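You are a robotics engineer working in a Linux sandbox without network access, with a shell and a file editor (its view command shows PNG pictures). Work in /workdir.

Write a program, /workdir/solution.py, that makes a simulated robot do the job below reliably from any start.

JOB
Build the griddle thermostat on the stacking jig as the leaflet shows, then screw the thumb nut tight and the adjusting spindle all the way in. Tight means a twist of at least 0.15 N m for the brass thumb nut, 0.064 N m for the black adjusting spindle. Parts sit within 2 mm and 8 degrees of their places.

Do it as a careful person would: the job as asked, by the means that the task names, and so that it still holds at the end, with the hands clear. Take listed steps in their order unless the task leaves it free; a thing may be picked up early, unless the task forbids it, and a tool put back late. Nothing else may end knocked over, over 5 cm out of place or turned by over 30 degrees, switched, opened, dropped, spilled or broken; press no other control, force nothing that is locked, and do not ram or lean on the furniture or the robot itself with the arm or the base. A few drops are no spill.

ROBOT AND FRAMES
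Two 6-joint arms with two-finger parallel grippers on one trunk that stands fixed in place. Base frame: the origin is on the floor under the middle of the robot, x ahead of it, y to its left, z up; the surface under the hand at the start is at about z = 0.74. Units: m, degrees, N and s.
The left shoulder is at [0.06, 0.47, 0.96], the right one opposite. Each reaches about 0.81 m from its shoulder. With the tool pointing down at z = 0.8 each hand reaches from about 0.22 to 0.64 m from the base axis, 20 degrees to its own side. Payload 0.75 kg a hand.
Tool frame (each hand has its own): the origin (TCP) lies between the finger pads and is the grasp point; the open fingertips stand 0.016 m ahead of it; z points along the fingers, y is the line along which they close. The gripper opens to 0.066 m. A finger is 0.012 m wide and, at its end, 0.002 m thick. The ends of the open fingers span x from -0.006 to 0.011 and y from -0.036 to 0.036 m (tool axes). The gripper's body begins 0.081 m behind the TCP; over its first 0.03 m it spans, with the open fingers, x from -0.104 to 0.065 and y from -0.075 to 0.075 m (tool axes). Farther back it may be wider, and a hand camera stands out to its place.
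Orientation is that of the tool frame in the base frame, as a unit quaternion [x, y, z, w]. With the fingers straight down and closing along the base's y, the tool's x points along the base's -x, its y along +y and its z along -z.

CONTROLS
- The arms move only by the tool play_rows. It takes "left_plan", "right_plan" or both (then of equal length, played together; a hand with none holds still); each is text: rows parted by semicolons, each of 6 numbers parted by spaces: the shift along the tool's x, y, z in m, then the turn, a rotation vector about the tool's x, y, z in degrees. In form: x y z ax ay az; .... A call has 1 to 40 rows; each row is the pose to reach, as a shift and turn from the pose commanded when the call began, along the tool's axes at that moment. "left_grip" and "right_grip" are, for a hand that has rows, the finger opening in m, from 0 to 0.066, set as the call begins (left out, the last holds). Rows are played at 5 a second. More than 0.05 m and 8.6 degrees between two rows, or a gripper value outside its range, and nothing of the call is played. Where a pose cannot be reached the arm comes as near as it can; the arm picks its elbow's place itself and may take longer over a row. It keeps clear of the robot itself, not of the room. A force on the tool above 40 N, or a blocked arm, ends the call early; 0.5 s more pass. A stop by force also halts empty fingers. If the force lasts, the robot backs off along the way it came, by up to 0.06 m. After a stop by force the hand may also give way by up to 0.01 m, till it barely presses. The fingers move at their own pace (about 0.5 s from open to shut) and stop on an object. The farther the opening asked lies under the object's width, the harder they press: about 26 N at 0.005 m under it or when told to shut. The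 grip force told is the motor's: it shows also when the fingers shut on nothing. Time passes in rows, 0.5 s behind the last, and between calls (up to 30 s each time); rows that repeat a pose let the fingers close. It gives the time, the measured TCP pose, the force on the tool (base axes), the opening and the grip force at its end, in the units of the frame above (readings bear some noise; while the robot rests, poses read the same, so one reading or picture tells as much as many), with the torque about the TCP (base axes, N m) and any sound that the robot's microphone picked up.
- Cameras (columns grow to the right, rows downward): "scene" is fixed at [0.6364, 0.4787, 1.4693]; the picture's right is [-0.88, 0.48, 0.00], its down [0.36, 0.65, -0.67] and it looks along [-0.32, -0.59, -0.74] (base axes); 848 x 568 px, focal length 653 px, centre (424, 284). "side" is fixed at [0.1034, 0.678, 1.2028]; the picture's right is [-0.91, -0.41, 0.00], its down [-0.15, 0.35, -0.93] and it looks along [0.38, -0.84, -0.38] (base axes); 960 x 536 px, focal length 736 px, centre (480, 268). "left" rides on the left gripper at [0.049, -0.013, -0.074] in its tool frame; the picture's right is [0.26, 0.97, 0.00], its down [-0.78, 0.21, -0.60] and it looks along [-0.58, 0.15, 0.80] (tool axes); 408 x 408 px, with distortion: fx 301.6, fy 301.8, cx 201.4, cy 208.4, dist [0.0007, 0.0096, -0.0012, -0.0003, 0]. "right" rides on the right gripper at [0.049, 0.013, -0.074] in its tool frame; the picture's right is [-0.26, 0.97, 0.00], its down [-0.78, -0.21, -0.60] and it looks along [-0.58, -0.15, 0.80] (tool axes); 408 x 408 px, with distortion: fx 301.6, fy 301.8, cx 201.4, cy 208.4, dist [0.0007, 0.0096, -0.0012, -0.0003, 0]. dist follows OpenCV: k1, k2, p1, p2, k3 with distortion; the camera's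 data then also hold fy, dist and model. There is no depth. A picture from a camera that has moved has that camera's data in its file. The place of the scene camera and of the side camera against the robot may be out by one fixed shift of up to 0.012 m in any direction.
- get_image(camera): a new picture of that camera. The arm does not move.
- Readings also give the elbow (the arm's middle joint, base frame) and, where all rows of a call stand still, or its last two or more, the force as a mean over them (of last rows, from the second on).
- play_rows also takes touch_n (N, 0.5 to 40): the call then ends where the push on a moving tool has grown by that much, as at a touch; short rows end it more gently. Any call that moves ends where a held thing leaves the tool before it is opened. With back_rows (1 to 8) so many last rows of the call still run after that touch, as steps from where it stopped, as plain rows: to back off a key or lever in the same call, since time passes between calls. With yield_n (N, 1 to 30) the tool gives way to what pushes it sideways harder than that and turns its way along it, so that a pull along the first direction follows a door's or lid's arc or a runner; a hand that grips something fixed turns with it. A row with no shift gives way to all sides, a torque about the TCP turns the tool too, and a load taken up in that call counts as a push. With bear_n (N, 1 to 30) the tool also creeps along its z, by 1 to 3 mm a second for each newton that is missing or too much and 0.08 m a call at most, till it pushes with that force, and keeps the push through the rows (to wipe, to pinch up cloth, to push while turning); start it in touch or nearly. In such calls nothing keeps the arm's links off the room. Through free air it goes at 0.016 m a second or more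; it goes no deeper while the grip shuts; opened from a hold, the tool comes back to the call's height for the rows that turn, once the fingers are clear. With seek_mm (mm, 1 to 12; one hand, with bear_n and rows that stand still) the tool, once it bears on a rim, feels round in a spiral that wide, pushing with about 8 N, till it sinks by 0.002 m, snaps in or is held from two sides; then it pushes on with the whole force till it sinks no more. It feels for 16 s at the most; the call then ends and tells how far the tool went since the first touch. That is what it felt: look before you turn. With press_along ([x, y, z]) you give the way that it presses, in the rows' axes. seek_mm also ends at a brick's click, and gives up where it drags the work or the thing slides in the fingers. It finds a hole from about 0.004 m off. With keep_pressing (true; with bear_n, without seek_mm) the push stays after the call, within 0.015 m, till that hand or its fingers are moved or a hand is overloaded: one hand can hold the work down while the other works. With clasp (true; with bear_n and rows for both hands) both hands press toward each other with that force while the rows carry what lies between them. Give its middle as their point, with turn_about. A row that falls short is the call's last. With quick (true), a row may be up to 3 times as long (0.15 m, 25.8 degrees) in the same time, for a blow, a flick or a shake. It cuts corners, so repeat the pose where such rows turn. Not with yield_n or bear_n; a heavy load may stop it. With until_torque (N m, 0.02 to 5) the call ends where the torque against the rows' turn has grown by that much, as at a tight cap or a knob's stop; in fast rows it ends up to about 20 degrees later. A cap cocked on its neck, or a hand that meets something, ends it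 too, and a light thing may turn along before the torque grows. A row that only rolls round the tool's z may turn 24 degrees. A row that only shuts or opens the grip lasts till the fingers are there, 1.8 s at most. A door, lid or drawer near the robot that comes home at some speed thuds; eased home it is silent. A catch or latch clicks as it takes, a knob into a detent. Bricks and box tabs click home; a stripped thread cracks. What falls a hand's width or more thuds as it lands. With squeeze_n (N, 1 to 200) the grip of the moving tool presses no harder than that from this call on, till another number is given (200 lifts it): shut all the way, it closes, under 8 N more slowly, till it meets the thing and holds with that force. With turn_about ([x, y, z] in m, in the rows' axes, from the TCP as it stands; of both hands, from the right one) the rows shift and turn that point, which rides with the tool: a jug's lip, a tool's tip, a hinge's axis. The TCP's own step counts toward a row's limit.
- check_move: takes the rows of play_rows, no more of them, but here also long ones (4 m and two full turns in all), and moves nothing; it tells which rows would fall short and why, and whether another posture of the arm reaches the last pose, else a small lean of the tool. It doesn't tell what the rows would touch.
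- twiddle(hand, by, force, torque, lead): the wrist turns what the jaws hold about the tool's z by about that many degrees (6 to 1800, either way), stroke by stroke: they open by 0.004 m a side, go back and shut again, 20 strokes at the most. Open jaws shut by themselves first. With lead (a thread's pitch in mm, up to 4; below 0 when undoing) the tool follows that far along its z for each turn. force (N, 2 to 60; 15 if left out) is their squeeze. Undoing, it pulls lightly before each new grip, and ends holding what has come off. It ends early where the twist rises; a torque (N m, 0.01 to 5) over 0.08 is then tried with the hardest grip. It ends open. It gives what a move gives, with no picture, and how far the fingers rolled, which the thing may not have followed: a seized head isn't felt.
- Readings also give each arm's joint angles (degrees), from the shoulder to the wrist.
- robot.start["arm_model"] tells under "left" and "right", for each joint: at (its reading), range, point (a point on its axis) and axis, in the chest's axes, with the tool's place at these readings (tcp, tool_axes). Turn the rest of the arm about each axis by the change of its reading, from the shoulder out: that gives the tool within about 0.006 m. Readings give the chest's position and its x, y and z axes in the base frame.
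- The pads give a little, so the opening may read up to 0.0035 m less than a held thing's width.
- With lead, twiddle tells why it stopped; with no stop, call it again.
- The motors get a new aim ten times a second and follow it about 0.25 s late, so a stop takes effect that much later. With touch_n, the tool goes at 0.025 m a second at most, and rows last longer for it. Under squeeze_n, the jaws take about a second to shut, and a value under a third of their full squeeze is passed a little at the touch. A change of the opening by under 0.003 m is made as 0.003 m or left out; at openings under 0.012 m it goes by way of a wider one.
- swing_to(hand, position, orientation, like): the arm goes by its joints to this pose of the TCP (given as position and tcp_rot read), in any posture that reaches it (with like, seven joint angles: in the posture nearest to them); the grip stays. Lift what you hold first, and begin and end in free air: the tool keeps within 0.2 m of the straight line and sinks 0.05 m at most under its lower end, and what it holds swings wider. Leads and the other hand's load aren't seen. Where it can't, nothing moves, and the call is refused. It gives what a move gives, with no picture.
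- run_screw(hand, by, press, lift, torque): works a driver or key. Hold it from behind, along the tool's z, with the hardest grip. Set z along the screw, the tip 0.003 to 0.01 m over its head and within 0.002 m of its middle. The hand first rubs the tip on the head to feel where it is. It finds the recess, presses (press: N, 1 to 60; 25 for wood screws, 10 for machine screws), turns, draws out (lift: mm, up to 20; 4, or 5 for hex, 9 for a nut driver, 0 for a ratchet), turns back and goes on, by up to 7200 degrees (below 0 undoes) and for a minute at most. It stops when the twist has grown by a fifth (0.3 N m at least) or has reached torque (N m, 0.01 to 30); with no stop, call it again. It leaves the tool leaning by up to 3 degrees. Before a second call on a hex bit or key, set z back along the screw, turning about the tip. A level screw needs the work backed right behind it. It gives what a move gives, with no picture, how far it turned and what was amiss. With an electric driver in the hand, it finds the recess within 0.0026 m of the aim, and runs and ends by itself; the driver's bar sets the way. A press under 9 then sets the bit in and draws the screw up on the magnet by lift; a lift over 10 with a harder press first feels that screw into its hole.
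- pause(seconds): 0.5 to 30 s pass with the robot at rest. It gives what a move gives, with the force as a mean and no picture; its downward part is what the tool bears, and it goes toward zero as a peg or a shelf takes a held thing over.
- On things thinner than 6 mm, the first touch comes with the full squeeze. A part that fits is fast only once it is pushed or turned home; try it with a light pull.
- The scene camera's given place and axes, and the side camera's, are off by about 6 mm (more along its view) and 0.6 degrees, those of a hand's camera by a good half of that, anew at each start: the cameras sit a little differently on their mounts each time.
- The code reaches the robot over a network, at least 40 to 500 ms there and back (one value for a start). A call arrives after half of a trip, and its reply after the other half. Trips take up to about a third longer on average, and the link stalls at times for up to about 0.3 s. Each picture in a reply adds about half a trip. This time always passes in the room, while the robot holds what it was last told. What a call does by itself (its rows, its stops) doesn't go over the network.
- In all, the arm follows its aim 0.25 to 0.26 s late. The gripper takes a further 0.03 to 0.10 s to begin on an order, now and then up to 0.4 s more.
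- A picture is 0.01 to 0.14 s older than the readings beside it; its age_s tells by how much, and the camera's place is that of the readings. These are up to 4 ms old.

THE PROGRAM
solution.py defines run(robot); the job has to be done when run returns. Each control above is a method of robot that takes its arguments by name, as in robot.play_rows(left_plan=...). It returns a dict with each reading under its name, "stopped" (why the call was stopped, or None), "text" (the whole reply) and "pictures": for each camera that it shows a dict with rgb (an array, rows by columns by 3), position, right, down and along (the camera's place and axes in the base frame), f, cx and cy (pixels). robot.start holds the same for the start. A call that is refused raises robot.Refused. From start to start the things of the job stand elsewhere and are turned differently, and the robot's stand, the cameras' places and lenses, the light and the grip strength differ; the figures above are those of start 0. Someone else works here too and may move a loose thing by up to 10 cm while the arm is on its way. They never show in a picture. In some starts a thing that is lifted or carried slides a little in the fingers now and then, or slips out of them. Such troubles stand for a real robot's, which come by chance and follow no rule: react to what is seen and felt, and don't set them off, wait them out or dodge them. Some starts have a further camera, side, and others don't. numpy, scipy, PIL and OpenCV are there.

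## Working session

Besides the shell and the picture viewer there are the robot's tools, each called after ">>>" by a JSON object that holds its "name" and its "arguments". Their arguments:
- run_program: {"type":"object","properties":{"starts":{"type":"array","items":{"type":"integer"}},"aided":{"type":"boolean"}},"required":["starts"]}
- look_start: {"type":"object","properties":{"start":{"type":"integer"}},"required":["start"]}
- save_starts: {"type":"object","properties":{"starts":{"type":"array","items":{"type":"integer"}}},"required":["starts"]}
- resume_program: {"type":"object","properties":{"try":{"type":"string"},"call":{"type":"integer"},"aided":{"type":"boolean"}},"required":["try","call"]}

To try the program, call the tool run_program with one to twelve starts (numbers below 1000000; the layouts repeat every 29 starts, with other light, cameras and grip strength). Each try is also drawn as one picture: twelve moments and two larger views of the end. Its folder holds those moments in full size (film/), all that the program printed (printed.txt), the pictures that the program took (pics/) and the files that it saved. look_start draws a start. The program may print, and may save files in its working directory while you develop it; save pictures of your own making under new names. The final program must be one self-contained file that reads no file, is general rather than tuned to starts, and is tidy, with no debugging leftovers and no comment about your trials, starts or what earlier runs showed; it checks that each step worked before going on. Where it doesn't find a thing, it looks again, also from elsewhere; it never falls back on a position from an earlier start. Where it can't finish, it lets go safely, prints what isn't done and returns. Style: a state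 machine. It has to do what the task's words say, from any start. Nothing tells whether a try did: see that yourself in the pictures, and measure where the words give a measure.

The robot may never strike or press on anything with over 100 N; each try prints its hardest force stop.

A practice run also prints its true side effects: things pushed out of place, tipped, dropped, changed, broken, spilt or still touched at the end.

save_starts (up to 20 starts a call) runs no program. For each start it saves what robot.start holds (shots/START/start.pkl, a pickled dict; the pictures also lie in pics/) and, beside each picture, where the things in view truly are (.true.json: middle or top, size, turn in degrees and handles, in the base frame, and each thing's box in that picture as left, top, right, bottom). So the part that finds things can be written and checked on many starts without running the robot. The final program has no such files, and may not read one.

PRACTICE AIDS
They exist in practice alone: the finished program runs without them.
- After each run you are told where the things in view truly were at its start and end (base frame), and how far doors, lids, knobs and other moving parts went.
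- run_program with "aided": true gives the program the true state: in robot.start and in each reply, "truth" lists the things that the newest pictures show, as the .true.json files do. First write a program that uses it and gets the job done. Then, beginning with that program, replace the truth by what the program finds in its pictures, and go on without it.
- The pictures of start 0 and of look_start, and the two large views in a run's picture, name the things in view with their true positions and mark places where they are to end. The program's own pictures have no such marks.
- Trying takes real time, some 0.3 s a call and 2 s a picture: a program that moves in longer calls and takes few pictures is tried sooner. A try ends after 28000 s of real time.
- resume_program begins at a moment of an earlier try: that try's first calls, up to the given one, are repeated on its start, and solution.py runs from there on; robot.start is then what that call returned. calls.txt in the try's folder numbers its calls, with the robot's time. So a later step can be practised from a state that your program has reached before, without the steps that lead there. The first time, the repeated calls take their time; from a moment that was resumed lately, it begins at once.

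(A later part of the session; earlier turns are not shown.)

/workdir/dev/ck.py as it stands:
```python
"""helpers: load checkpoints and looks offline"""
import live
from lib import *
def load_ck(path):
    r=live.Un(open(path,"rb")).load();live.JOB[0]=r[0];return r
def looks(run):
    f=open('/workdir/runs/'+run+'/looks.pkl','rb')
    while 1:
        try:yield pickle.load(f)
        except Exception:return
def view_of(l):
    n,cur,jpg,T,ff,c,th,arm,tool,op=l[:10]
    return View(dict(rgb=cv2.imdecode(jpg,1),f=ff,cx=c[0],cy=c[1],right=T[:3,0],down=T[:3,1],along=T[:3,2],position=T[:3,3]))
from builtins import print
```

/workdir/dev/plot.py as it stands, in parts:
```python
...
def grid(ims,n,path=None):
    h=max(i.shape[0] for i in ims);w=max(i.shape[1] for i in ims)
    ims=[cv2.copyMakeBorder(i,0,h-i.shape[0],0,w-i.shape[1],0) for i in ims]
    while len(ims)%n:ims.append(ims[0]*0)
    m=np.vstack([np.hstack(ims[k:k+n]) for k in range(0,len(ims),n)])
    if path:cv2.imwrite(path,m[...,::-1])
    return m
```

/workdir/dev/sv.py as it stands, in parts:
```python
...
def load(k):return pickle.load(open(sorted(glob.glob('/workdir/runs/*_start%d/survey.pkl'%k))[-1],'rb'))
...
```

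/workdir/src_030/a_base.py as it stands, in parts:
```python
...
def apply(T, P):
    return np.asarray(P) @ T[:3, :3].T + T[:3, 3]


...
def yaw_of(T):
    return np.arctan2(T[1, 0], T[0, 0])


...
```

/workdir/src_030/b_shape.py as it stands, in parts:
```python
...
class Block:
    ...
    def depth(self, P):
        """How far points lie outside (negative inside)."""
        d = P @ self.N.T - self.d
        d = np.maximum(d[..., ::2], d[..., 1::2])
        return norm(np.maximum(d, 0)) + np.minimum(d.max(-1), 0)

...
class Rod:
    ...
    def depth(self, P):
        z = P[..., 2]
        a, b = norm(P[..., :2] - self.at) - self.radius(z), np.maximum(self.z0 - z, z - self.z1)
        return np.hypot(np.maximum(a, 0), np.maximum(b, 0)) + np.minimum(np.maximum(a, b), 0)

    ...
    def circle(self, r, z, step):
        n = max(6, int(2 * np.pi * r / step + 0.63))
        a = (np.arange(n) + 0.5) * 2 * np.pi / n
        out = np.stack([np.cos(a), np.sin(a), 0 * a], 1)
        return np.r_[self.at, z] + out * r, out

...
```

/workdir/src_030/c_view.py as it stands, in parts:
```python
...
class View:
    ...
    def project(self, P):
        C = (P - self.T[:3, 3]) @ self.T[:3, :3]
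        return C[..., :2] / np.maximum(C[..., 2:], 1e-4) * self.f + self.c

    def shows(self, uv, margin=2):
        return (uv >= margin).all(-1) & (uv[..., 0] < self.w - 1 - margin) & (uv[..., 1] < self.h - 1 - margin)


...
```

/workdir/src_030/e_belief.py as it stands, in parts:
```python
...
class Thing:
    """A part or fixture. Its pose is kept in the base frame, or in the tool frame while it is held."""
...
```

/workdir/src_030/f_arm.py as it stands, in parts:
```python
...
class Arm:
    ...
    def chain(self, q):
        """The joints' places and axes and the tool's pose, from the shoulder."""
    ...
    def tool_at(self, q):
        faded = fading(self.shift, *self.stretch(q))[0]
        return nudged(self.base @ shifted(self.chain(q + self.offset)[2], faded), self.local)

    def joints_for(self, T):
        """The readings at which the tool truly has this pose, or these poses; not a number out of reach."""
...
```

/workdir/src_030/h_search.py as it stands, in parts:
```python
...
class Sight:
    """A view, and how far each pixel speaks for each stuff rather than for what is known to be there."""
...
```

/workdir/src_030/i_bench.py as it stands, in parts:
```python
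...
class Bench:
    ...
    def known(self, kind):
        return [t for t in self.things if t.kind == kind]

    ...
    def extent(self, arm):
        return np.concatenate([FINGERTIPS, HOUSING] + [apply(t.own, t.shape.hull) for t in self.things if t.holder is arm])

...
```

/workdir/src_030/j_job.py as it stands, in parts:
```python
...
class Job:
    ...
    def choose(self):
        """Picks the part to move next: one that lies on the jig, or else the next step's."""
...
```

View /workdir/v/a.png

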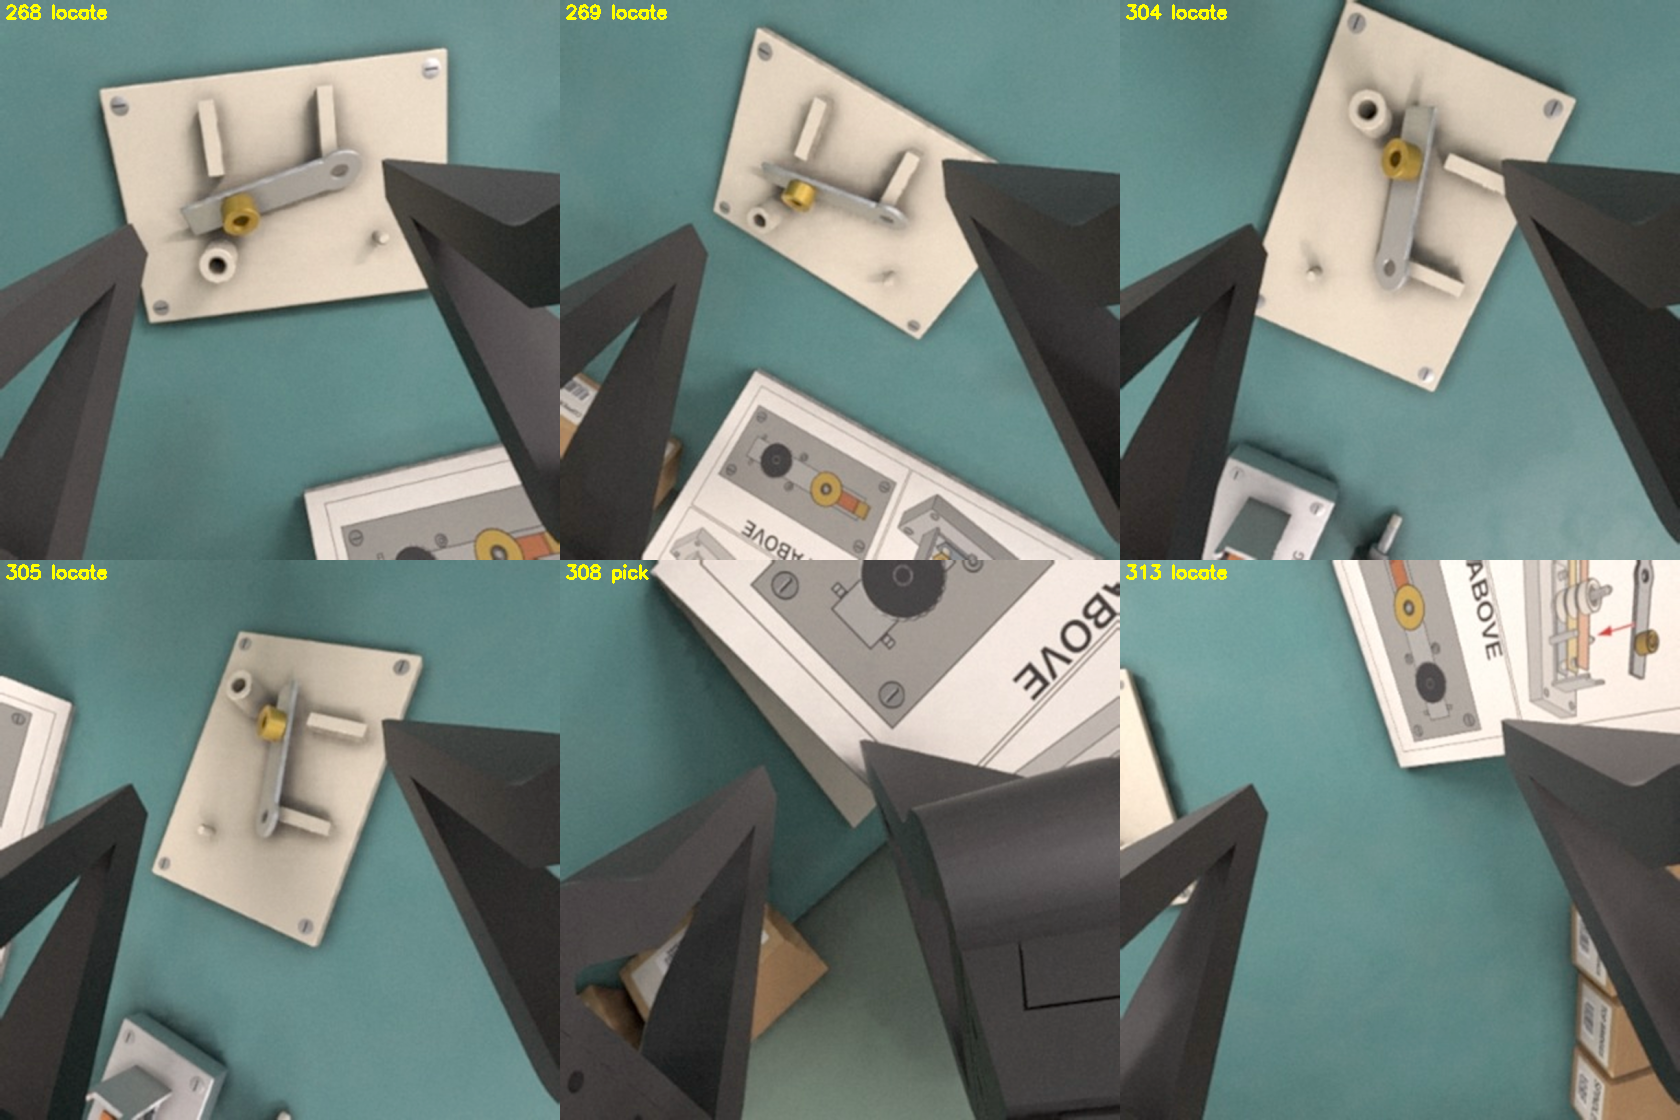

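```bash
cd /workdir/dev && cat > t40.py <<'E'
from ck import *
run=sys.argv[1];want=[int(a) for a in sys.argv[2:]]
ims=[]
for l in looks(run):
    if l[0] in want:
        v=view_of(l);th=[Thing(k,T) for k,T in l[6]]
        S=Sight(v,[(t.shape,t.T,t) for t in th if t.kind in FIXTURES+('leaflet',)])
        im=v.rgb.copy();m=S.clear[1:-1,1:-1]==0
        im[m]=im[m]*0.6+np.array([100,0,0])
        for t in th:
            if t.kind=='leaflet':
                P=apply(t.T,t.shape.P);P=P[(P-v.T[:3,3])@v.T[:3,2]>0.01]
                for u in v.project(P):
                    if v.shows(u):cv2.circle(im,tuple(int(x) for x in u),1,(0,255,0),-1)
        ims.append(cv2.resize(im,(560,560)))
grid(ims,3,'/workdir/v/a.png')
E
python3 t40.py 031_start152 268 269 305 306 307 313; grep -h -A12 '"leaflet"' ../shots/7/pics/*scene.true.json | head -30; python3 - <<'E'
import json,glob
for k in range(29):
    for f in glob.glob(f'/workdir/shots/{k}/pics/*.true.json'):
        t=[t for t in json.load(open(f))['things'] if t['name']=='leaflet']
        if t:print(k,t[0]['centre'],t[0]['size'],t[0]['yaw']);break
E
```

```text
{"time_s": 0.0, "things": [{"name": "stud bracket", "centre": [0.231, -0.336, 0.762], "size": [0.092, 0.024, 0.044], "yaw": -93.0, "tilt": 0, "foot_top_z": [0.74, 0.784], "box": [482, 251, 516, 300]}, {"name": "grey bimetal strip", "centre": [0.43, 0.127, 0.762], "size": [0.06, 0.019, 0.009], "yaw": -90.0, "tilt": 0, "foot_top_z": [0.757, 0.766], "box": [246, 415, 275, 448]}, {"name": "brown ceramic tube", "centre": [0.287, -0.412, 0.753], "size": [0.012, 0.011, 0.026], "yaw": -126.0, "tilt": 0, "foot_top_z": [0.74, 0.766], "box": [483, 234, 490, 247]}, {"name": "white ceramic ring", "centre": [0.546, -0.017, 0.744], "size": [0.022, 0.021, 0.008], "yaw": 100.0, "tilt":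 0, "foot_top_z": [0.74, 0.748], "box": [246, 336, 260, 349]}, {"name": "brass contact spring", "centre": [0.472, 0.134, 0.762], "size": [0.085, 0.019, 0.011], "yaw": -90.0, "tilt": 0, "foot_top_z": [0.757, 0.768], "box": [215, 402, 255, 448]}, {"name": "white ceramic ring", "centre": [0.55, -0.144, 0.744], "size": [0.022, 0.021, 0.008], "yaw": -165.0, "tilt": 0, "foot_top_z": [0.74, 0.748], "box": [286, 285, 297, 297]}, {"name": "copper contact spring", "centre": [0.308, -0.067, 0.746], "size": [0.076, 0.019, 0.015], "yaw": 6.0, "tilt": 3, "foot_top_z": [0.736, 0.755], "box": [367, 363, 413, 385]}, {"name": "white ceramic ring", "centre": [0.449, -0.445, 0.744], "size": [0.022, 0.021, 0.008], "yaw": 102.0, "tilt": 0, "foot_top_z": [0.74, 0.748], "box": [413, 201, 424, 212]}, {"name": "steel top bridge", "centre": [0.492, -0.285, 0.758], "size": [0.076, 0.019, 0.012], "yaw": -78.0, "tilt": 42, "foot_top_z": [0.747, 0.769]}, {"name": "brass thumb nut", "centre": [0.353, -0.317, 0.746], "size": [0.024, 0.023, 0.013], "yaw": -15.0, "tilt": 0, "foot_top_z": [0.74, 0.753], "box": [426, 257, 439, 270]}, {"name": "black adjusting spindle", "centre": [0.459, -0.084, 0.756], "size": [0.026, 0.025, 0.036], "yaw": -130.0, "tilt": 102, "foot_top_z": [0.74, 0.772], "box": [311, 320, 318, 342]}, {"name": "leaflet", "centre": [0.697, -0.063, 0.873], "size": [0.42, 0.193, 0.265], "yaw": -89.0, "tilt": 0, "foot_top_z": [0.74, 1.005], "box": [36, 101, 302, 404]}]}
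0 [0.712, 0.025, 0.873] [0.42, 0.193, 0.265] -89.0
2 [0.736, 0.082, 0.873] [0.42, 0.193, 0.265] -97.0
4 [0.753, -0.029, 0.873] [0.42, 0.193, 0.265] -90.0
7 [0.697, -0.063, 0.873] [0.42, 0.193, 0.265] -89.0
8 [0.695, 0.007, 0.873] [0.42, 0.193, 0.265] -93.0
9 [0.758, -0.018, 0.873] [0.42, 0.193, 0.265] -90.0
10 [0.761, -0.079, 0.873] [0.42, 0.193, 0.265] -94.0
14 [0.732, -0.028, 0.873] [0.42, 0.193, 0.265] -87.0
15 [0.719, -0.086, 0.873] [0.42, 0.193, 0.265] -84.0
19 [0.685, -0.116, 0.873] [0.42, 0.193, 0.265] -88.0
20 [0.718, -0.138, 0.873] [0.42, 0.193, 0.265] -95.0
27 [0.763, -0.032, 0.873] [0.42, 0.193, 0.265] -88.0
28 [0.692, -0.076, 0.873] [0.42, 0.193, 0.265] -87.0
```

View /workdir/v/a.png

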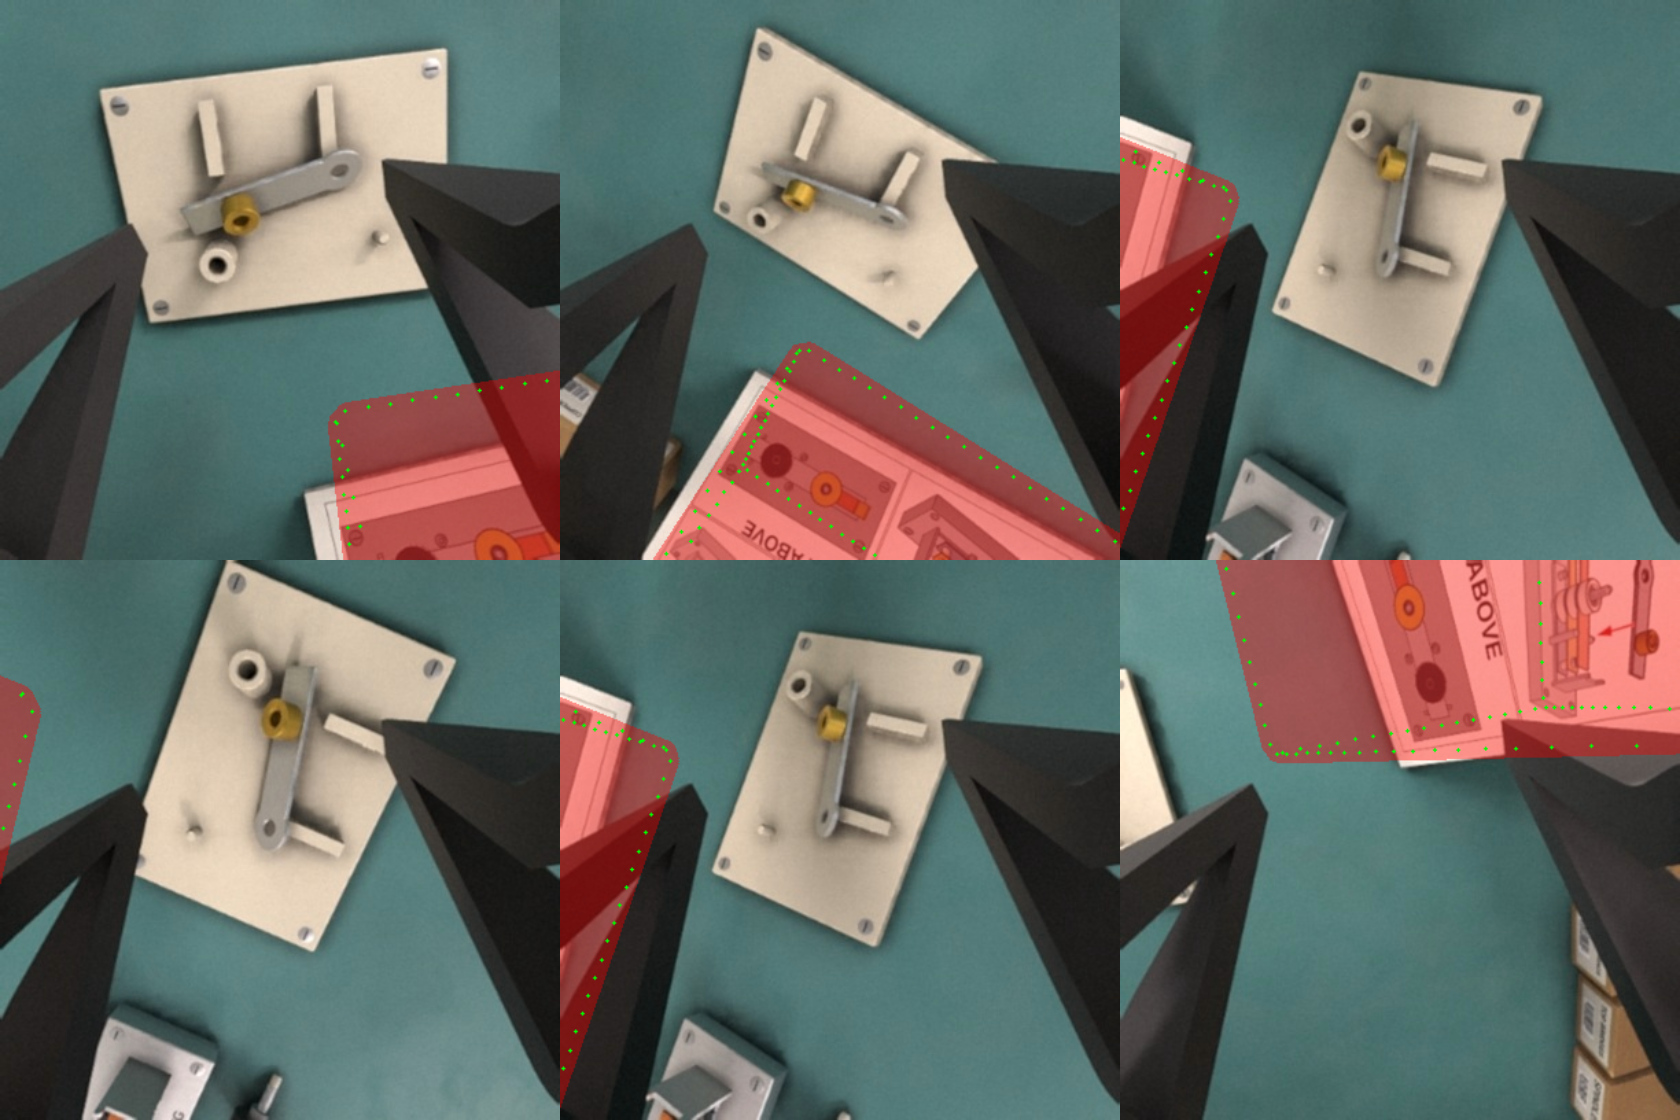

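```bash
cd /workdir/dev && cat > t41.py <<'E'
"""per look: how much of the believed leaflet face is teal (moved leaflet shows as a rise)"""
from ck import *
run=sys.argv[1];out=[]
for l in looks(run):
    th=[Thing(k,T) for k,T in l[6] if k=='leaflet']
    if not th:continue
    v=view_of(l);t=th[0]
    a=np.linspace(-.2,.2,81);P=np.array([[x,-.096+.146*u,.265*u] for x in a for u in(.015,.03,.045)])
    P=apply(t.T,P);uv=v.project(P);ok=v.shows(uv)&((P-v.T[:3,3])@v.T[:3,2]>0.02)
    c=v.rgb[uv[ok,1].astype(int),uv[ok,0].astype(int)].astype(float)+6
    teal=np.log(c[:,0]/c[:,1])<-.25;white=(c.mean(1)>110)&~teal
    if teal.sum()+white.sum()>15:out.append('%d %s %d/%d'%(l[0],l[1][:8],teal.sum(),white.sum()))
print('; '.join(out))
E
python3 t41.py 031_start152; cd ..; grep -E "^==|^    look|^   carry" runs/031_start152/log.txt | awk '/^    look/{n=$2;next} /^== (pick|thread|lay_down|locate|survey|check|push)/{printf "%s@%s:%s:%s ", $2,n,$3,$7} END{print ""}'
```

```text
27 survey_f 0/157; 28 survey_f 0/118; 29 survey_f 0/221; 33 survey_f 0/55; 34 survey_f 0/181; 35 survey_f 0/232; 36 survey_f 0/168; 39 survey_f 0/225; 40 survey_f 0/146; 41 survey_f 0/67; 42 survey_f 0/150; 43 survey_f 0/123; 44 survey_f 0/65; 45 survey_f 0/180; 46 survey_f 0/147; 47 survey_p 0/100; 48 survey_p 0/102; 49 survey_p 0/53; 50 survey_p 0/123; 51 survey_p 0/220; 55 survey_p 0/55; 56 survey_p 0/181; 57 survey_p 0/232; 58 survey_p 0/168; 61 survey_p 0/225; 62 survey_p 0/146; 63 survey_p 0/67; 64 survey_p 0/150; 65 survey_p 0/123; 66 survey_p 0/66; 67 survey_p 0/180; 68 survey_p 0/147; 69 survey_p 0/100; 70 survey_p 0/102; 71 survey_p 0/53; 72 survey_p 0/123; 74 locate 0/125; 76 locate 0/125; 77 pick 0/123; 78 pick 0/86; 79 pick 0/114; 84 locate 0/165; 86 survey_p 0/201; 90 survey_p 0/42; 91 survey_p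 0/171; 92 survey_p 0/218; 93 survey_p 0/162; 96 survey_p 0/225; 97 survey_p 0/152; 98 survey_p 0/42; 99 survey_p 0/42; 101 survey_p 0/53; 102 survey_p 19/0; 104 survey_p 42/0; 113 survey_p 0/201; 117 survey_p 0/43; 118 survey_p 0/170; 119 survey_p 0/218; 120 survey_p 0/162; 123 survey_p 0/225; 124 survey_p 0/152; 125 survey_p 0/43; 126 survey_p 0/43; 128 survey_p 0/53; 129 survey_p 19/0; 131 survey_p 42/0; 147 lay_down 18/0; 149 locate 38/72; 151 locate 38/72; 155 thread 56/0; 156 thread 45/0; 157 thread 27/0; 158 thread 21/0; 159 lower 19/0; 160 check 29/0; 161 check 87/28; 163 locate 20/48; 165 locate 20/49; 166 pick 26/0; 169 lay_down 32/1; 171 locate 34/45; 173 locate 34/46; 174 pick 73/32; 175 pick 49/44; 176 pick 57/34; 177 thread 85/0; 178 thread 69/0; 179 thread 56/0; 180 thread 53/0; 182 check 93/0; 183 check 108/3; 191 thread 91/0; 192 thread 38/0; 196 check 16/0; 197 check 105/13; 205 thread 30/0; 211 check 107/9; 213 locate 12/28; 215 locate 12/28; 219 thread 68/0; 220 thread 27/0; 224 check 54/0; 225 check 94/16; 226 locate 100/0; 227 locate 113/0; 228 locate 100/0; 229 locate 113/0; 230 pick 35/0; 232 pick 30/0; 233 thread 17/0; 239 check 78/25; 241 locate 9/33; 243 locate 9/33; 247 thread 22/0; 253 check 108/8; 254 locate 113/7; 255 locate 59/26; 256 locate 113/7; 257 locate 59/26; 258 pick 84/0; 260 pick 66/0; 261 thread 41/0; 266 check 19/0; 267 check 108/12; 268 locate 42/0; 269 locate 129/0; 270 locate 42/0; 271 locate 129/0; 272 survey_p 164/28; 276 survey_p 32/7; 277 survey_p 111/38; 278 survey_p 175/33; 279 survey_p 91/46; 282 survey_p 180/28; 283 survey_p 59/69; 284 survey_p 39/0; 285 survey_p 44/0; 287 survey_p 17/29; 288 survey_p 164/28; 292 survey_p 32/7; 293 survey_p 111/38; 294 survey_p 176/33; 295 survey_p 91/46; 298 survey_p 180/28; 299 survey_p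 59/69; 300 survey_p 39/0; 301 survey_p 44/0; 303 survey_p 17/29; 305 locate 51/1; 307 locate 51/1; 309 locate 56/0; 310 locate 30/0; 311 locate 88/0; 312 locate 208/11; 313 locate 57/0; 314 locate 88/0; 315 locate 208/11; 316 locate 57/0; 317 survey_p 191/7; 321 survey_p 37/0; 322 survey_p 147/16; 323 survey_p 197/12; 324 survey_p 135/19; 327 survey_p 210/6; 328 survey_p 109/30; 329 survey_p 34/0; 330 survey_p 44/0; 332 survey_p 43/5; 333 survey_p 27/1; 335 survey_p 111/3; 337 survey_p 113/11; 339 survey_p 191/7; 343 survey_p 37/0; 344 survey_p 147/16; 345 survey_p 196/12; 346 survey_p 135/19; 349 survey_p 210/6; 350 survey_p 110/31; 351 survey_p 35/0; 352 survey_p 44/0; 354 survey_p 43/5; 355 survey_p 27/1; 357 survey_p 111/3; 359 survey_p 113/11; 361 locate 16/0; 362 locate 70/0; 363 locate 16/0; 364 locate 70/0; 368 thread 22/0; 374 check 105/2; 376 locate 85/0; 378 locate 85/0; 382 thread 16/0; 388 check 102/0
survey_fixtures@:n2: survey_parts@:n71: locate@:n83:spindle pick@76:n89:spindle lay_down@79:n101:spindle locate@80:n110:bracket survey_parts@85:n127: locate@85:n221:bracket pick@143:n229:bracket lay_down@146:n242:bracket locate@147:n251:bracket pick@151:n257:bracket thread@154:n268:bracket check@159:n288:bracket locate@161:n292:bimetal pick@165:n299:bimetal lay_down@168:n313:bimetal locate@169:n322:bimetal pick@173:n328:bimetal thread@176:n339:bimetal check@181:n359:bimetal locate@183:n363:tube pick@187:n371:tube thread@190:n382:tube check@195:n406:tube locate@197:n410:ring pick@201:n416:ring thread@204:n427:ring check@209:n448:ring locate@211:n452:brass pick@215:n460:brass thread@218:n471:brass check@223:n493:brass locate@225:n497:ring pick@229:n505:ring thread@232:n516:ring check@237:n535:ring locate@239:n539:copper pick@243:n545:copper thread@246:n556:copper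 check@251:n572:copper locate@253:n576:ring pick@257:n583:ring thread@260:n596:ring check@265:n617:ring locate@267:n621:bridge push@271:n627:bridge survey_parts@271:n627:bridge locate@271:n679:bridge pick@307:n685:bridge locate@308:n689:bridge push@316:n707:bridge survey_parts@316:n707:bridge locate@316:n780:bridge pick@364:n788:bridge thread@367:n799:bridge check@372:n820:bridge locate@374:n824:nut pick@378:n830:nut thread@381:n841:nut check@386:n858:nut 
```

```bash
cd /workdir/dev && cat > t42.py <<'E'
from ck import *
job,_=load_ck(sorted(glob.glob('/workdir/runs/031_start152/ck*choose.pkl'),key=os.path.getmtime)[1])
B=job.bench;leaf=B.known('leaflet')[0];last={}
for l in looks('031_start152'):
    if 96<=l[0]<=112:
        arm=B.arms[l[7]=='right'];T=l[8];q=arm.joints_for(T)
        def room(q):
            pl,_,_=arm.chain(q+arm.offset);pl=apply(arm.base,pl)
            fore=np.linspace(pl[2],pl[4],12);P=apply(arm.tool_at(q),B.extent(arm))
            f=lambda P:leaf.shape.depth(apply(inv(leaf.T),P)).min()*1e3
            return f(P),f(fore)
        s=''
        if l[7] in last:
            q0=last[l[7]];share=np.linspace(0,1,30)[:,None];along=0.5*share+0.25*(1-np.cos(np.pi*share))
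            for lift,fold in((0,0),(12,0),(24,24),(24,0)):
                path=q0+(q-q0)*along+np.sin(np.pi*share)*np.array([0,-lift,fold,0,0,0])*DEG
                s+=str(np.round(np.min([room(x) for x in path],0)))
        last[l[7]]=q
        print(l[0],l[7],np.round(T[:3,3],3),np.round(q/DEG),np.round(room(q)),s)
E
python3 t42.py; python3 t40.py 031_start152 101 102 103 104 105 106
```

```text
96 right [ 0.53 -0.21  0.91] [ 36.  42.  56. -18.  85. -54.] [112. 278.] 
97 right [ 0.38 -0.14  0.89] [ 60.  17. 114. -61.  38. -36.] [240. 454.] [112. 278.][112. 278.][112. 278.][112. 278.]
98 right [ 0.48 -0.27  0.85] [ 36.  30.  91. -29.  61. -78.] [125. 293.] [125. 293.][125. 293.][125. 293.][125. 293.]
99 right [ 0.45 -0.25  0.84] [ 48.  32.  99. -50.  65. -43.] [152. 335.] [125. 293.][125. 293.][125. 293.][125. 293.]
100 right [0.44 0.09 0.85] [  61.   53.   56.  -27.   35. -141.] [159. 358.] [133. 332.][152. 335.][152. 335.][152. 335.]
101 right [0.42 0.11 0.84] [  70.   62.   44.  -51.   51. -122.] [184. 402.] [159. 358.][159. 358.][159. 358.][159. 358.]
102 right [ 0.69 -0.32  0.84] [ 6. 59. 41. 30. 64. 74.] [ 25. 170.] [-37. 118.][-22. 163.][-11. 169.][ -9. 170.]
103 left [0.28 0.53 0.85] [-16.   3. 133.   0.  63.   6.] [440. 548.] 
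104 right [ 0.61 -0.29  0.84] [14. 50. 54. 13. 70. 25.] [ 27. 157.] [ -8. 154.][ 10. 157.][ 21. 157.][ 17. 157.]
105 right [0.22 0.01 0.84] [64. 46. 64. 22. 82. 40.] [284. 399.] [  7. 156.][ 23. 157.][ 27. 157.][ 27. 157.]
106 left [0.55 0.34 0.84] [ 4. 36. 83. 34. 63. 48.] [171. 336.] [171. 336.][171. 336.][171. 336.][171. 336.]
107 left [0.17 0.3  0.87] [ 60. -16. 146.  -3.  54. -12.] [432. 573.] [165. 323.][169. 336.][171. 336.][171. 336.]
108 right [ 0.24 -0.32  0.84] [ 29.   8. 130.  17.  62.  10.] [274. 385.] [233. 349.][267. 385.][274. 385.][274. 385.]
109 right [ 0.55 -0.42  0.84] [-8. 37. 86. 39. 63. 36.] [144. 324.] [136. 289.][143. 324.][144. 324.][144. 324.]
110 right [ 0.29 -0.42  0.84] [  6.   1. 138.  12.  49. -51.] [289. 426.] [144. 323.][144. 324.][144. 324.][144. 324.]
111 right [ 0.24 -0.36  0.84] [ 42.   6. 134.  -9.  63. -31.] [315. 427.] [287. 406.][289. 426.][289. 426.][289. 426.]
112 right [0.39 0.14 0.84] [ 62.  58.  46.   0.  39. 154.] [197. 360.] [192. 352.][197. 360.][197. 360.][197. 360.]
```

View /workdir/v/a.png

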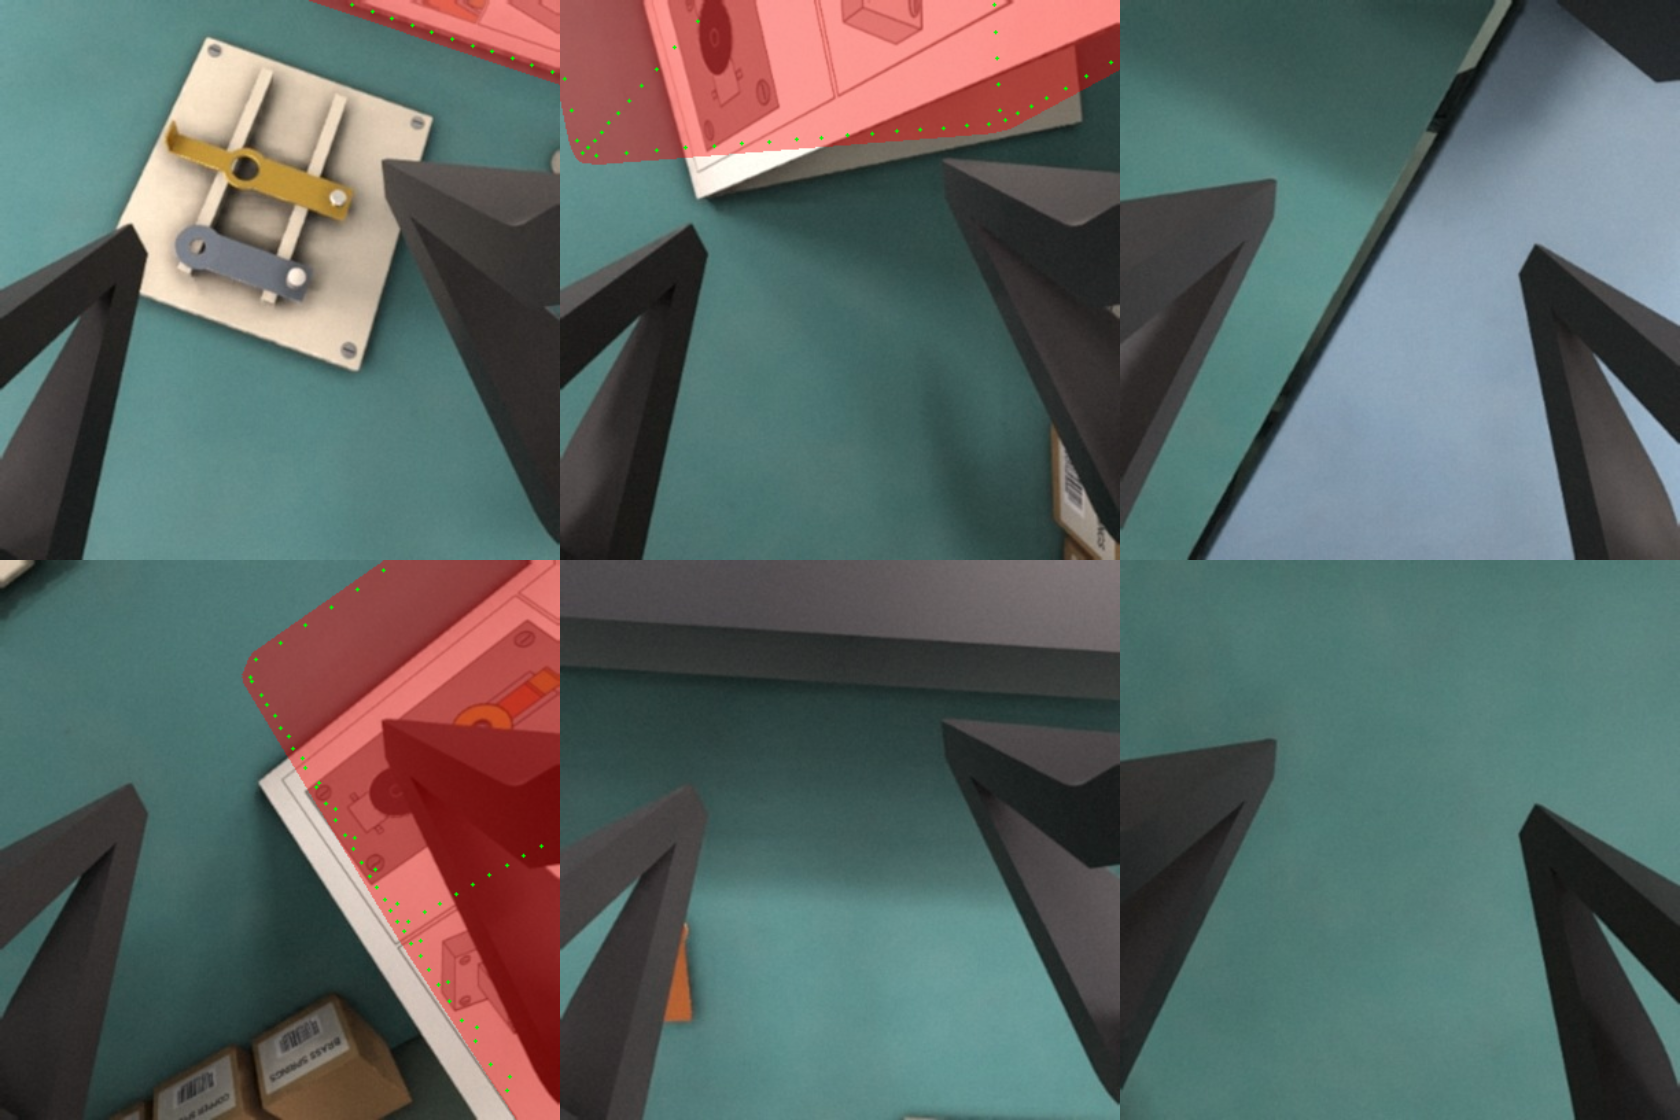

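```bash
cd /workdir/dev && cat > t43.py <<'E'
"""per run: share of teal on the believed leaflet face, early and late"""
from ck import *
for d in sorted(glob.glob('/workdir/runs/0[23]*')):
    run=os.path.basename(d)
    if not os.path.exists(d+'/looks.pkl') or run<'024':continue
    rows=[];L0=None
    for l in looks(run):
        th=[T for k,T in l[6] if k=='leaflet']
        if not th or l[1] in('judge',):continue
        L0=th[0];T=l[3]
        a=np.linspace(-.19,.19,77);P=np.array([[x,-.096+.146*u,.265*u] for x in a for u in(.03,.045,.06)])
        P=apply(th[0],P);C=(P-T[:3,3])@T[:3,:3];uv=C[:,:2]/np.maximum(C[:,2:],1e-4)*l[4]+l[5]
        ok=(uv>2).all(1)&(uv<405).all(1)&(C[:,2]>0.02)
        if ok.sum()<30:continue
        rgb=cv2.imdecode(l[2],1)
        c=rgb[uv[ok,1].astype(int),uv[ok,0].astype(int)].astype(float)+6
        teal=np.log(c[:,0]/c[:,1])<-.25;white=(c.mean(1)>110)&~teal
        rows.append((teal.sum(),white.sum()))
    R=np.array(rows).reshape(-1,2);late=R[-8:].sum(0);early=R[:20].sum(0)
    print(run,'none' if L0 is None else '%s y%.0f'%(np.round(L0[:2,3],3),yaw_of(L0)/DEG),'%.2f %.2f'%(early[0]/(early.sum()+1),late[0]/(late.sum()+1)),end=' | ')
E
python3 t43.py
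```

```text
024_start29 [0.72 0.04] y-89 0.00 0.00 | 024_start30 [ 0.75 -0.01] y-84 0.00 0.00 | 025_start1 [ 0.74 -0.01] y-85 0.00 0.00 | 025_start29 [0.72 0.04] y-90 0.00 0.00 | 025_start30 [ 0.75 -0.01] y-84 0.00 0.00 | 026_start29 [0.73 0.04] y-90 0.00 0.00 | 026_start31 [0.74 0.08] y-99 0.00 0.00 | 026_start33 [ 0.75 -0.02] y-91 0.00 0.00 | 026_start34 [ 0.77 -0.02] y-83 0.00 0.00 | 026_start37 [0.7 0. ] y-94 0.00 0.00 | 026_start38 [ 0.76 -0.01] y-91 0.00 0.00 | 026_start39 [ 0.77 -0.07] y-96 0.01 0.00 | 026_start55 [ 0.79 -0.21] y-83 0.08 0.02 | 027_start59 [ 0.74 -0.03] y-83 0.00 0.00 | 027_start60 [0.73 0.08] y-98 0.00 0.00 | 027_start62 [ 0.75 -0.02] y-90 0.00 0.00 | 027_start67 [ 0.77 -0.01] y-89 0.00 0.00 | 027_start69 [ 0.77 -0.01] y-94 0.00 0.00 | 027_start70 [ 0.73 -0.03] y-87 0.00 0.00 | 027_start74 [ 0.79 -0.03] y-84 0.00 0.00 | 027_start75 [ 0.76 -0.  ] y-91 0.00 0.13 | 027_start76 [ 0.74 -0.01] y-83 0.00 0.00 | 027_start84 [ 0.78 -0.22] y-85 0.00 0.00 | 028_start100 [ 0.74 -0.03] y-98 0.00 0.00 | 028_start101 [ 0.74 -0.03] y-88 0.00 0.00 | 028_start102 [ 0.72 -0.09] y-84 0.00 0.00 | 028_start106 [ 0.68 -0.12] y-88 0.00 0.00 | 028_start107 [ 0.71 -0.13] y-95 0.00 0.00 | 028_start108 [ 0.75 -0.02] y-83 0.00 0.00 | 028_start110 [ 0.88 -0.01] y-90 0.00 0.02 | 028_start90 [ 0.78 -0.06] y-82 0.02 0.00 | 028_start93 [ 0.75 -0.07] y-99 0.00 0.00 | 028_start94 [ 0.7  -0.06] y-90 0.00 0.50 | 029_start104 [ 0.76 -0.  ] y-91 0.00 0.00 | 029_start111 [ 0.76 -0.07] y-88 0.00 0.02 | 029_start112 [ 0.77 -0.03] y-90 0.00 0.00 | 029_start114 [ 0.78 -0.03] y-89 0.00 0.00 | 029_start115 [ 0.69 -0.07] y-86 0.01 0.01 | 029_start118 [0.74 0.08] y-98 0.00 0.10 | 029_start123 [ 0.7  -0.06] y-89 0.00 0.23 | 029_start129 [ 0.74 -0.03] y-98 0.00 0.00 | 029_start95 [ 0.7 -0. ] y-94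 0.01 0.00 | 029_start97 [ 0.77 -0.09] y-94 0.00 0.00 | 031_start152 [ 0.7  -0.06] y-89 0.00 0.95 | 
```

```bash
cd /workdir/dev && for r in 029_start123 027_start75 029_start118 028_start94 028_start110; do echo $r; python3 t41.py $r | tr ';' '\n' | awk '{split($3,a,"/"); if(a[1]>3){if(!f)print "prev",p; f++; if(f<9)printf "%s; ",$0}; p=$0} END{print "n",f}'; done
```

```text
029_start123
prev  211 check 0/195
 216 survey_p 144/45;  220 survey_p 11/11;  221 survey_p 80/67;  222 survey_p 154/60;  223 survey_p 49/86;  226 survey_p 165/49;  227 survey_p 31/99;  228 survey_p 37/0; n 43
027_start75
prev  167 pick 0/143
 168 pick 5/136;  169 pick 4/102;  171 thread 8/28;  172 thread 8/28;  173 thread 29/26;  174 lower 32/20;  175 lower 34/11; n 7
029_start118
prev  83 thread 0/61
 84 thread 9/24;  192 thread 4/34;  193 lower 6/31;  220 thread 6/27;  277 pick 23/68;  278 pick 38/61;  279 pick 36/41; n 7
028_start94
prev  174 survey_p 0/44
 175 survey_p 29/0;  177 survey_p 40/32;  178 survey_p 60/0;  183 survey_p 41/70;  186 survey_p 25/20;  204 survey_p 29/0;  206 survey_p 38/32;  207 survey_p 60/0; n 39
028_start110
prev  107 thread 1/88
 108 thread 10/66;  112 lay_down 5/105;  123 thread 4/57;  155 pick 6/90;  156 pick 9/73;  157 pick 11/68;  191 thread 10/66;  192 thread 15/50; n 131
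```

```bash
cd /workdir/dev && python3 t40.py 029_start118 84 277 279 && cp ../v/a.png ../v/b.png && python3 t40.py 027_start75 168 173 175 && cp ../v/a.png ../v/c.png && python3 t40.py 028_start110 108 157 192 && python3 -c "
import cv2,numpy as np
cv2.imwrite('/workdir/v/a.png',cv2.resize(np.vstack([cv2.imread('/workdir/v/%s.png'%k) for k in 'bca']),None,fx=.7,fy=.7,interpolation=cv2.INTER_AREA))"; cd ..; grep -E "^==|^    look|^   carry|^   find" runs/029_start123/log.txt | awk '/^    look/{n=$2; if(n>=209&&n<=216)print substr($0,1,60); next} n>=209&&n<=216{print substr($0,1,200)}'
```

```text
    look 209 r cam [-0.2 -0.2 0.1 0.0 -0.0 -0.0] part [0.0 -
== check n511 t1039 cpu67 ring ring
    look 210 r cam [-0.1 -0.1 -0.0 0.0 -0.0 -0.0] part [0.2 
    look 211 r cam [0.0 -0.2 -0.1 0.1 0.0 -0.0] part [0.2 0.
== accept n515 t1044 cpu67 ring ring
== choose n515 t1044 cpu67 bridge 
== locate n515 t1044 cpu67 bridge bridge
    look 212 r cam [0.0 0.0 0.0 -0.0 0.0 -0.0] part [0.0 0.0
    look 213 r cam [0.0 0.0 0.0 -0.0 0.0 -0.0] part [0.0 0.0
   find 1 in 2 : bridge [758.3 -275.1 769.5] y179 t83 0.6s
    look 214 r cam [-0.1 -0.0 -0.0 -0.0 0.0 -0.0] part [0.0 
    look 215 r cam [-0.0 0.1 0.0 -0.0 -0.0 0.0] part [0.0 0.
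== plan n521 t1055 cpu68 bridge bridge
== push n521 t1055 cpu68 bridge bridge
== pass_over n521 t1055 cpu69 bridge bridge
== choose n521 t1055 cpu69 bridge bridge
== survey_parts n521 t1055 cpu69 bridge bridge
   find 3 in 16 : nut [356.5 -317.8 746.5] y-7 t0; spindle [428.5 -119.0 749.2] y93 t67; bridge [496.2 -288.1 758.0] y-79 t42 5.5s
== choose n573 t1163 cpu78 bridge bridge
== locate n573 t1163 cpu78 bridge bridge
```

View /workdir/v/a.png

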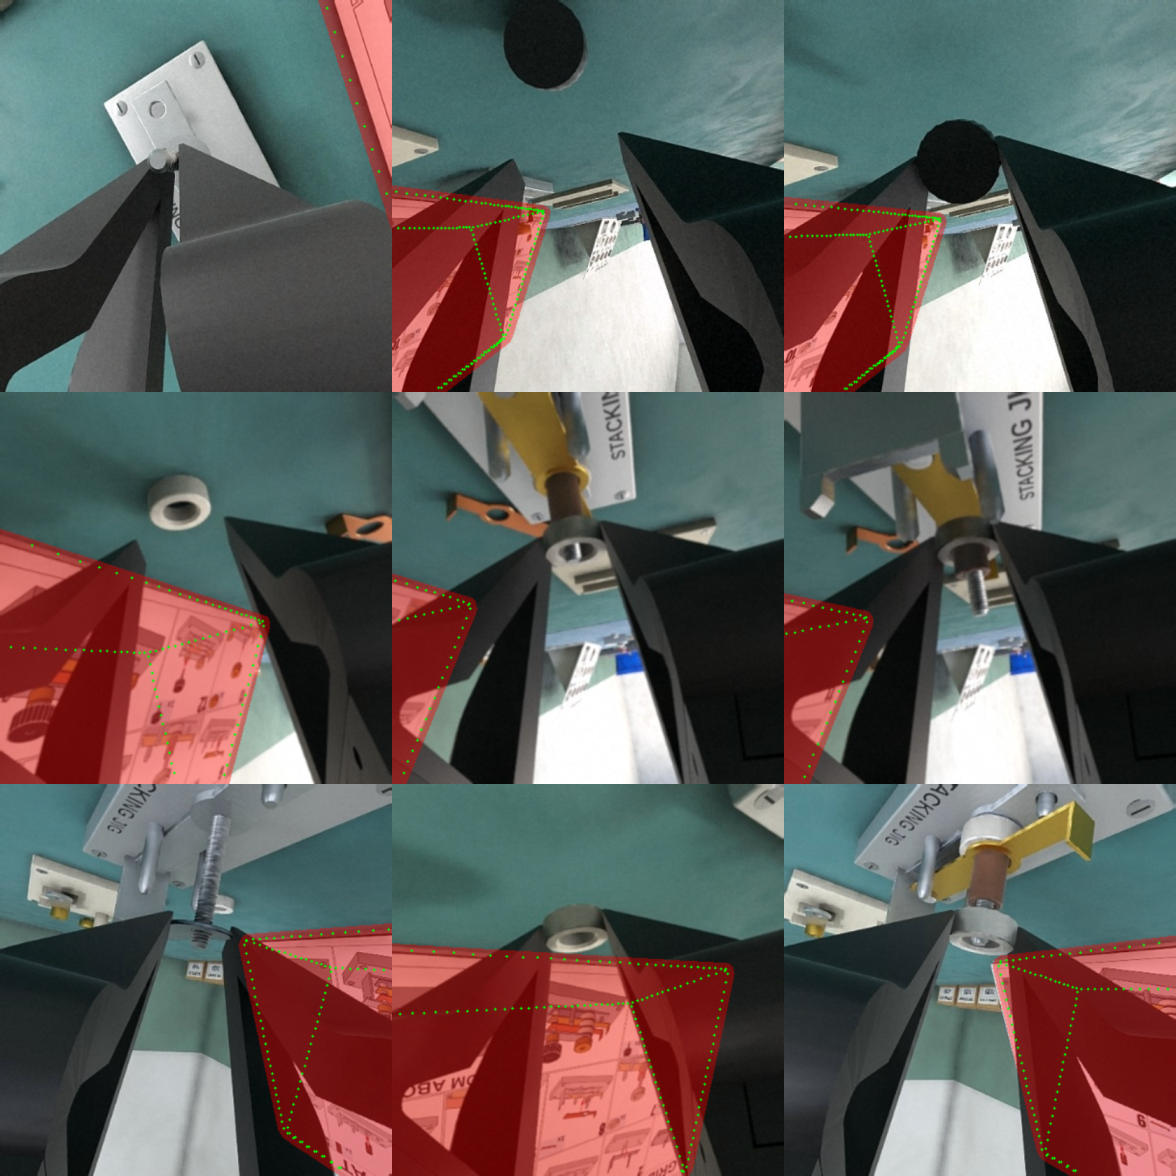

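```bash
cd /workdir/dev && sed -i -e "s#'/workdir/runs/031_start152/ck#'/workdir/runs/'+sys.argv[1]+'/ck#" -e "s#looks('031_start152')#looks(sys.argv[1])#" -e "s#96<=l\[0\]<=112#int(sys.argv[2])<=l[0]<=int(sys.argv[3])#" t42.py && python3 t42.py 029_start123 209 223; python3 t42.py 028_start94 172 180;  python3 t40.py 029_start123 211 212 213 216 221 222
```

```text
209 right [ 0.5  -0.07  0.79] [ 38.  49.  67.  22.  50. 116.] [ 84. 217.] 
210 right [ 0.5  -0.07  0.83] [ 38.  46.  66.  20.  54. 119.] [103. 237.] [ 84. 217.][ 84. 217.][ 84. 217.][ 84. 217.]
211 right [ 0.45 -0.08  0.85] [44. 29. 94. 11. 26. 51.] [179. 330.] [103. 237.][103. 237.][103. 237.][103. 237.]
212 right [ 0.71 -0.31  0.86] [ 6. 52. 57. 42. 44. 56.] [ 21. 187.] [-28. 164.][-12. 187.][  1. 187.][ -3. 187.]
213 right [ 0.71 -0.31  0.85] [ 6. 51. 59. 44. 42. 53.] [ 23. 189.] [ 21. 187.][ 21. 187.][ 21. 187.][ 21. 187.]
214 right [ 0.71 -0.31  0.86] [ 6. 52. 57. 42. 44. 56.] [ 21. 187.] [ 21. 187.][ 21. 187.][ 21. 187.][ 21. 187.]
215 right [ 0.71 -0.31  0.85] [ 6. 51. 59. 44. 42. 53.] [ 23. 189.] [ 21. 187.][ 21. 187.][ 21. 187.][ 21. 187.]
216 left [0.48 0.06 0.91] [ 53.  35.  77. -36.  52. -84.] [174. 382.] 
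217 left [0.32 0.03 0.92] [ 65.  40.  59. -15.  93. -49.] [300. 478.] [174. 382.][174. 382.][174. 382.][174. 382.]
218 left [0.31 0.19 0.92] [45. 24. 86.  6. 97. -2.] [272. 391.] [272. 391.][272. 391.][272. 391.][272. 391.]
219 left [0.39 0.39 0.92] [  0.  11. 107.  23.  81.  39.] [321. 457.] [230. 359.][272. 391.][272. 391.][272. 391.]
220 left [0.53 0.23 0.92] [19. 42. 55. 21. 91. 28.] [112. 265.] [112. 265.][112. 265.][112. 265.][112. 265.]
221 left [0.4  0.16 0.89] [ 27.  16. 115.  63.  43.  11.] [218. 371.] [111. 265.][112. 265.][112. 265.][112. 265.]
222 right [ 0.5  -0.07  0.91] [33. 34. 77. 39. 47. 59.] [125. 274.] [-27. 170.][ -7. 189.][  5. 189.][  1. 189.]
223 right [ 0.33 -0.04  0.92] [51. 39. 61. 18. 88. 24.] [239. 376.] [125. 274.][125. 274.][125. 274.][125. 274.]
172 right [ 0.44 -0.25  0.84] [ 49.  32. 100. -49.  65. -43.] [154. 339.] 
173 right [0.44 0.09 0.85] [  63.   58.   44.  -30.   50. -122.] [169. 372.] [134. 335.][154. 339.][154. 339.][154. 339.]
174 right [0.41 0.11 0.84] [  70.   60.   48.  -51.   51. -122.] [190. 407.] [169. 372.][169. 372.][169. 372.][169. 372.]
175 right [ 0.69 -0.31  0.84] [ 6. 58. 43. 30. 64. 73.] [ 25. 171.] [-36. 119.][-21. 166.][ -9. 171.][ -7. 171.]
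176 left [0.27 0.53 0.84] [-16.   3. 134.   0.  62.   7.] [443. 552.] 
177 left [0.18 0.03 0.87] [72. 25. 93.  7. 63. 37.] [390. 530.] [239. 380.][289. 454.][346. 497.][349. 530.]
178 right [ 0.63 -0.3   0.87] [ 9. 38. 75. 33. 44. 84.] [ 27. 217.] [ 21. 171.][ 22. 171.][ 25. 171.][ 23. 171.]
179 right [ 0.55 -0.4   0.84] [-2. 28. 99. 41. 44. 51.] [130. 314.] [ 27. 217.][ 27. 217.][ 27. 217.][ 27. 217.]
180 left [0.54 0.33 0.84] [10. 37. 79. 16. 68.  5.] [169. 299.] [122. 269.][154. 299.][169. 299.][169. 299.]
```

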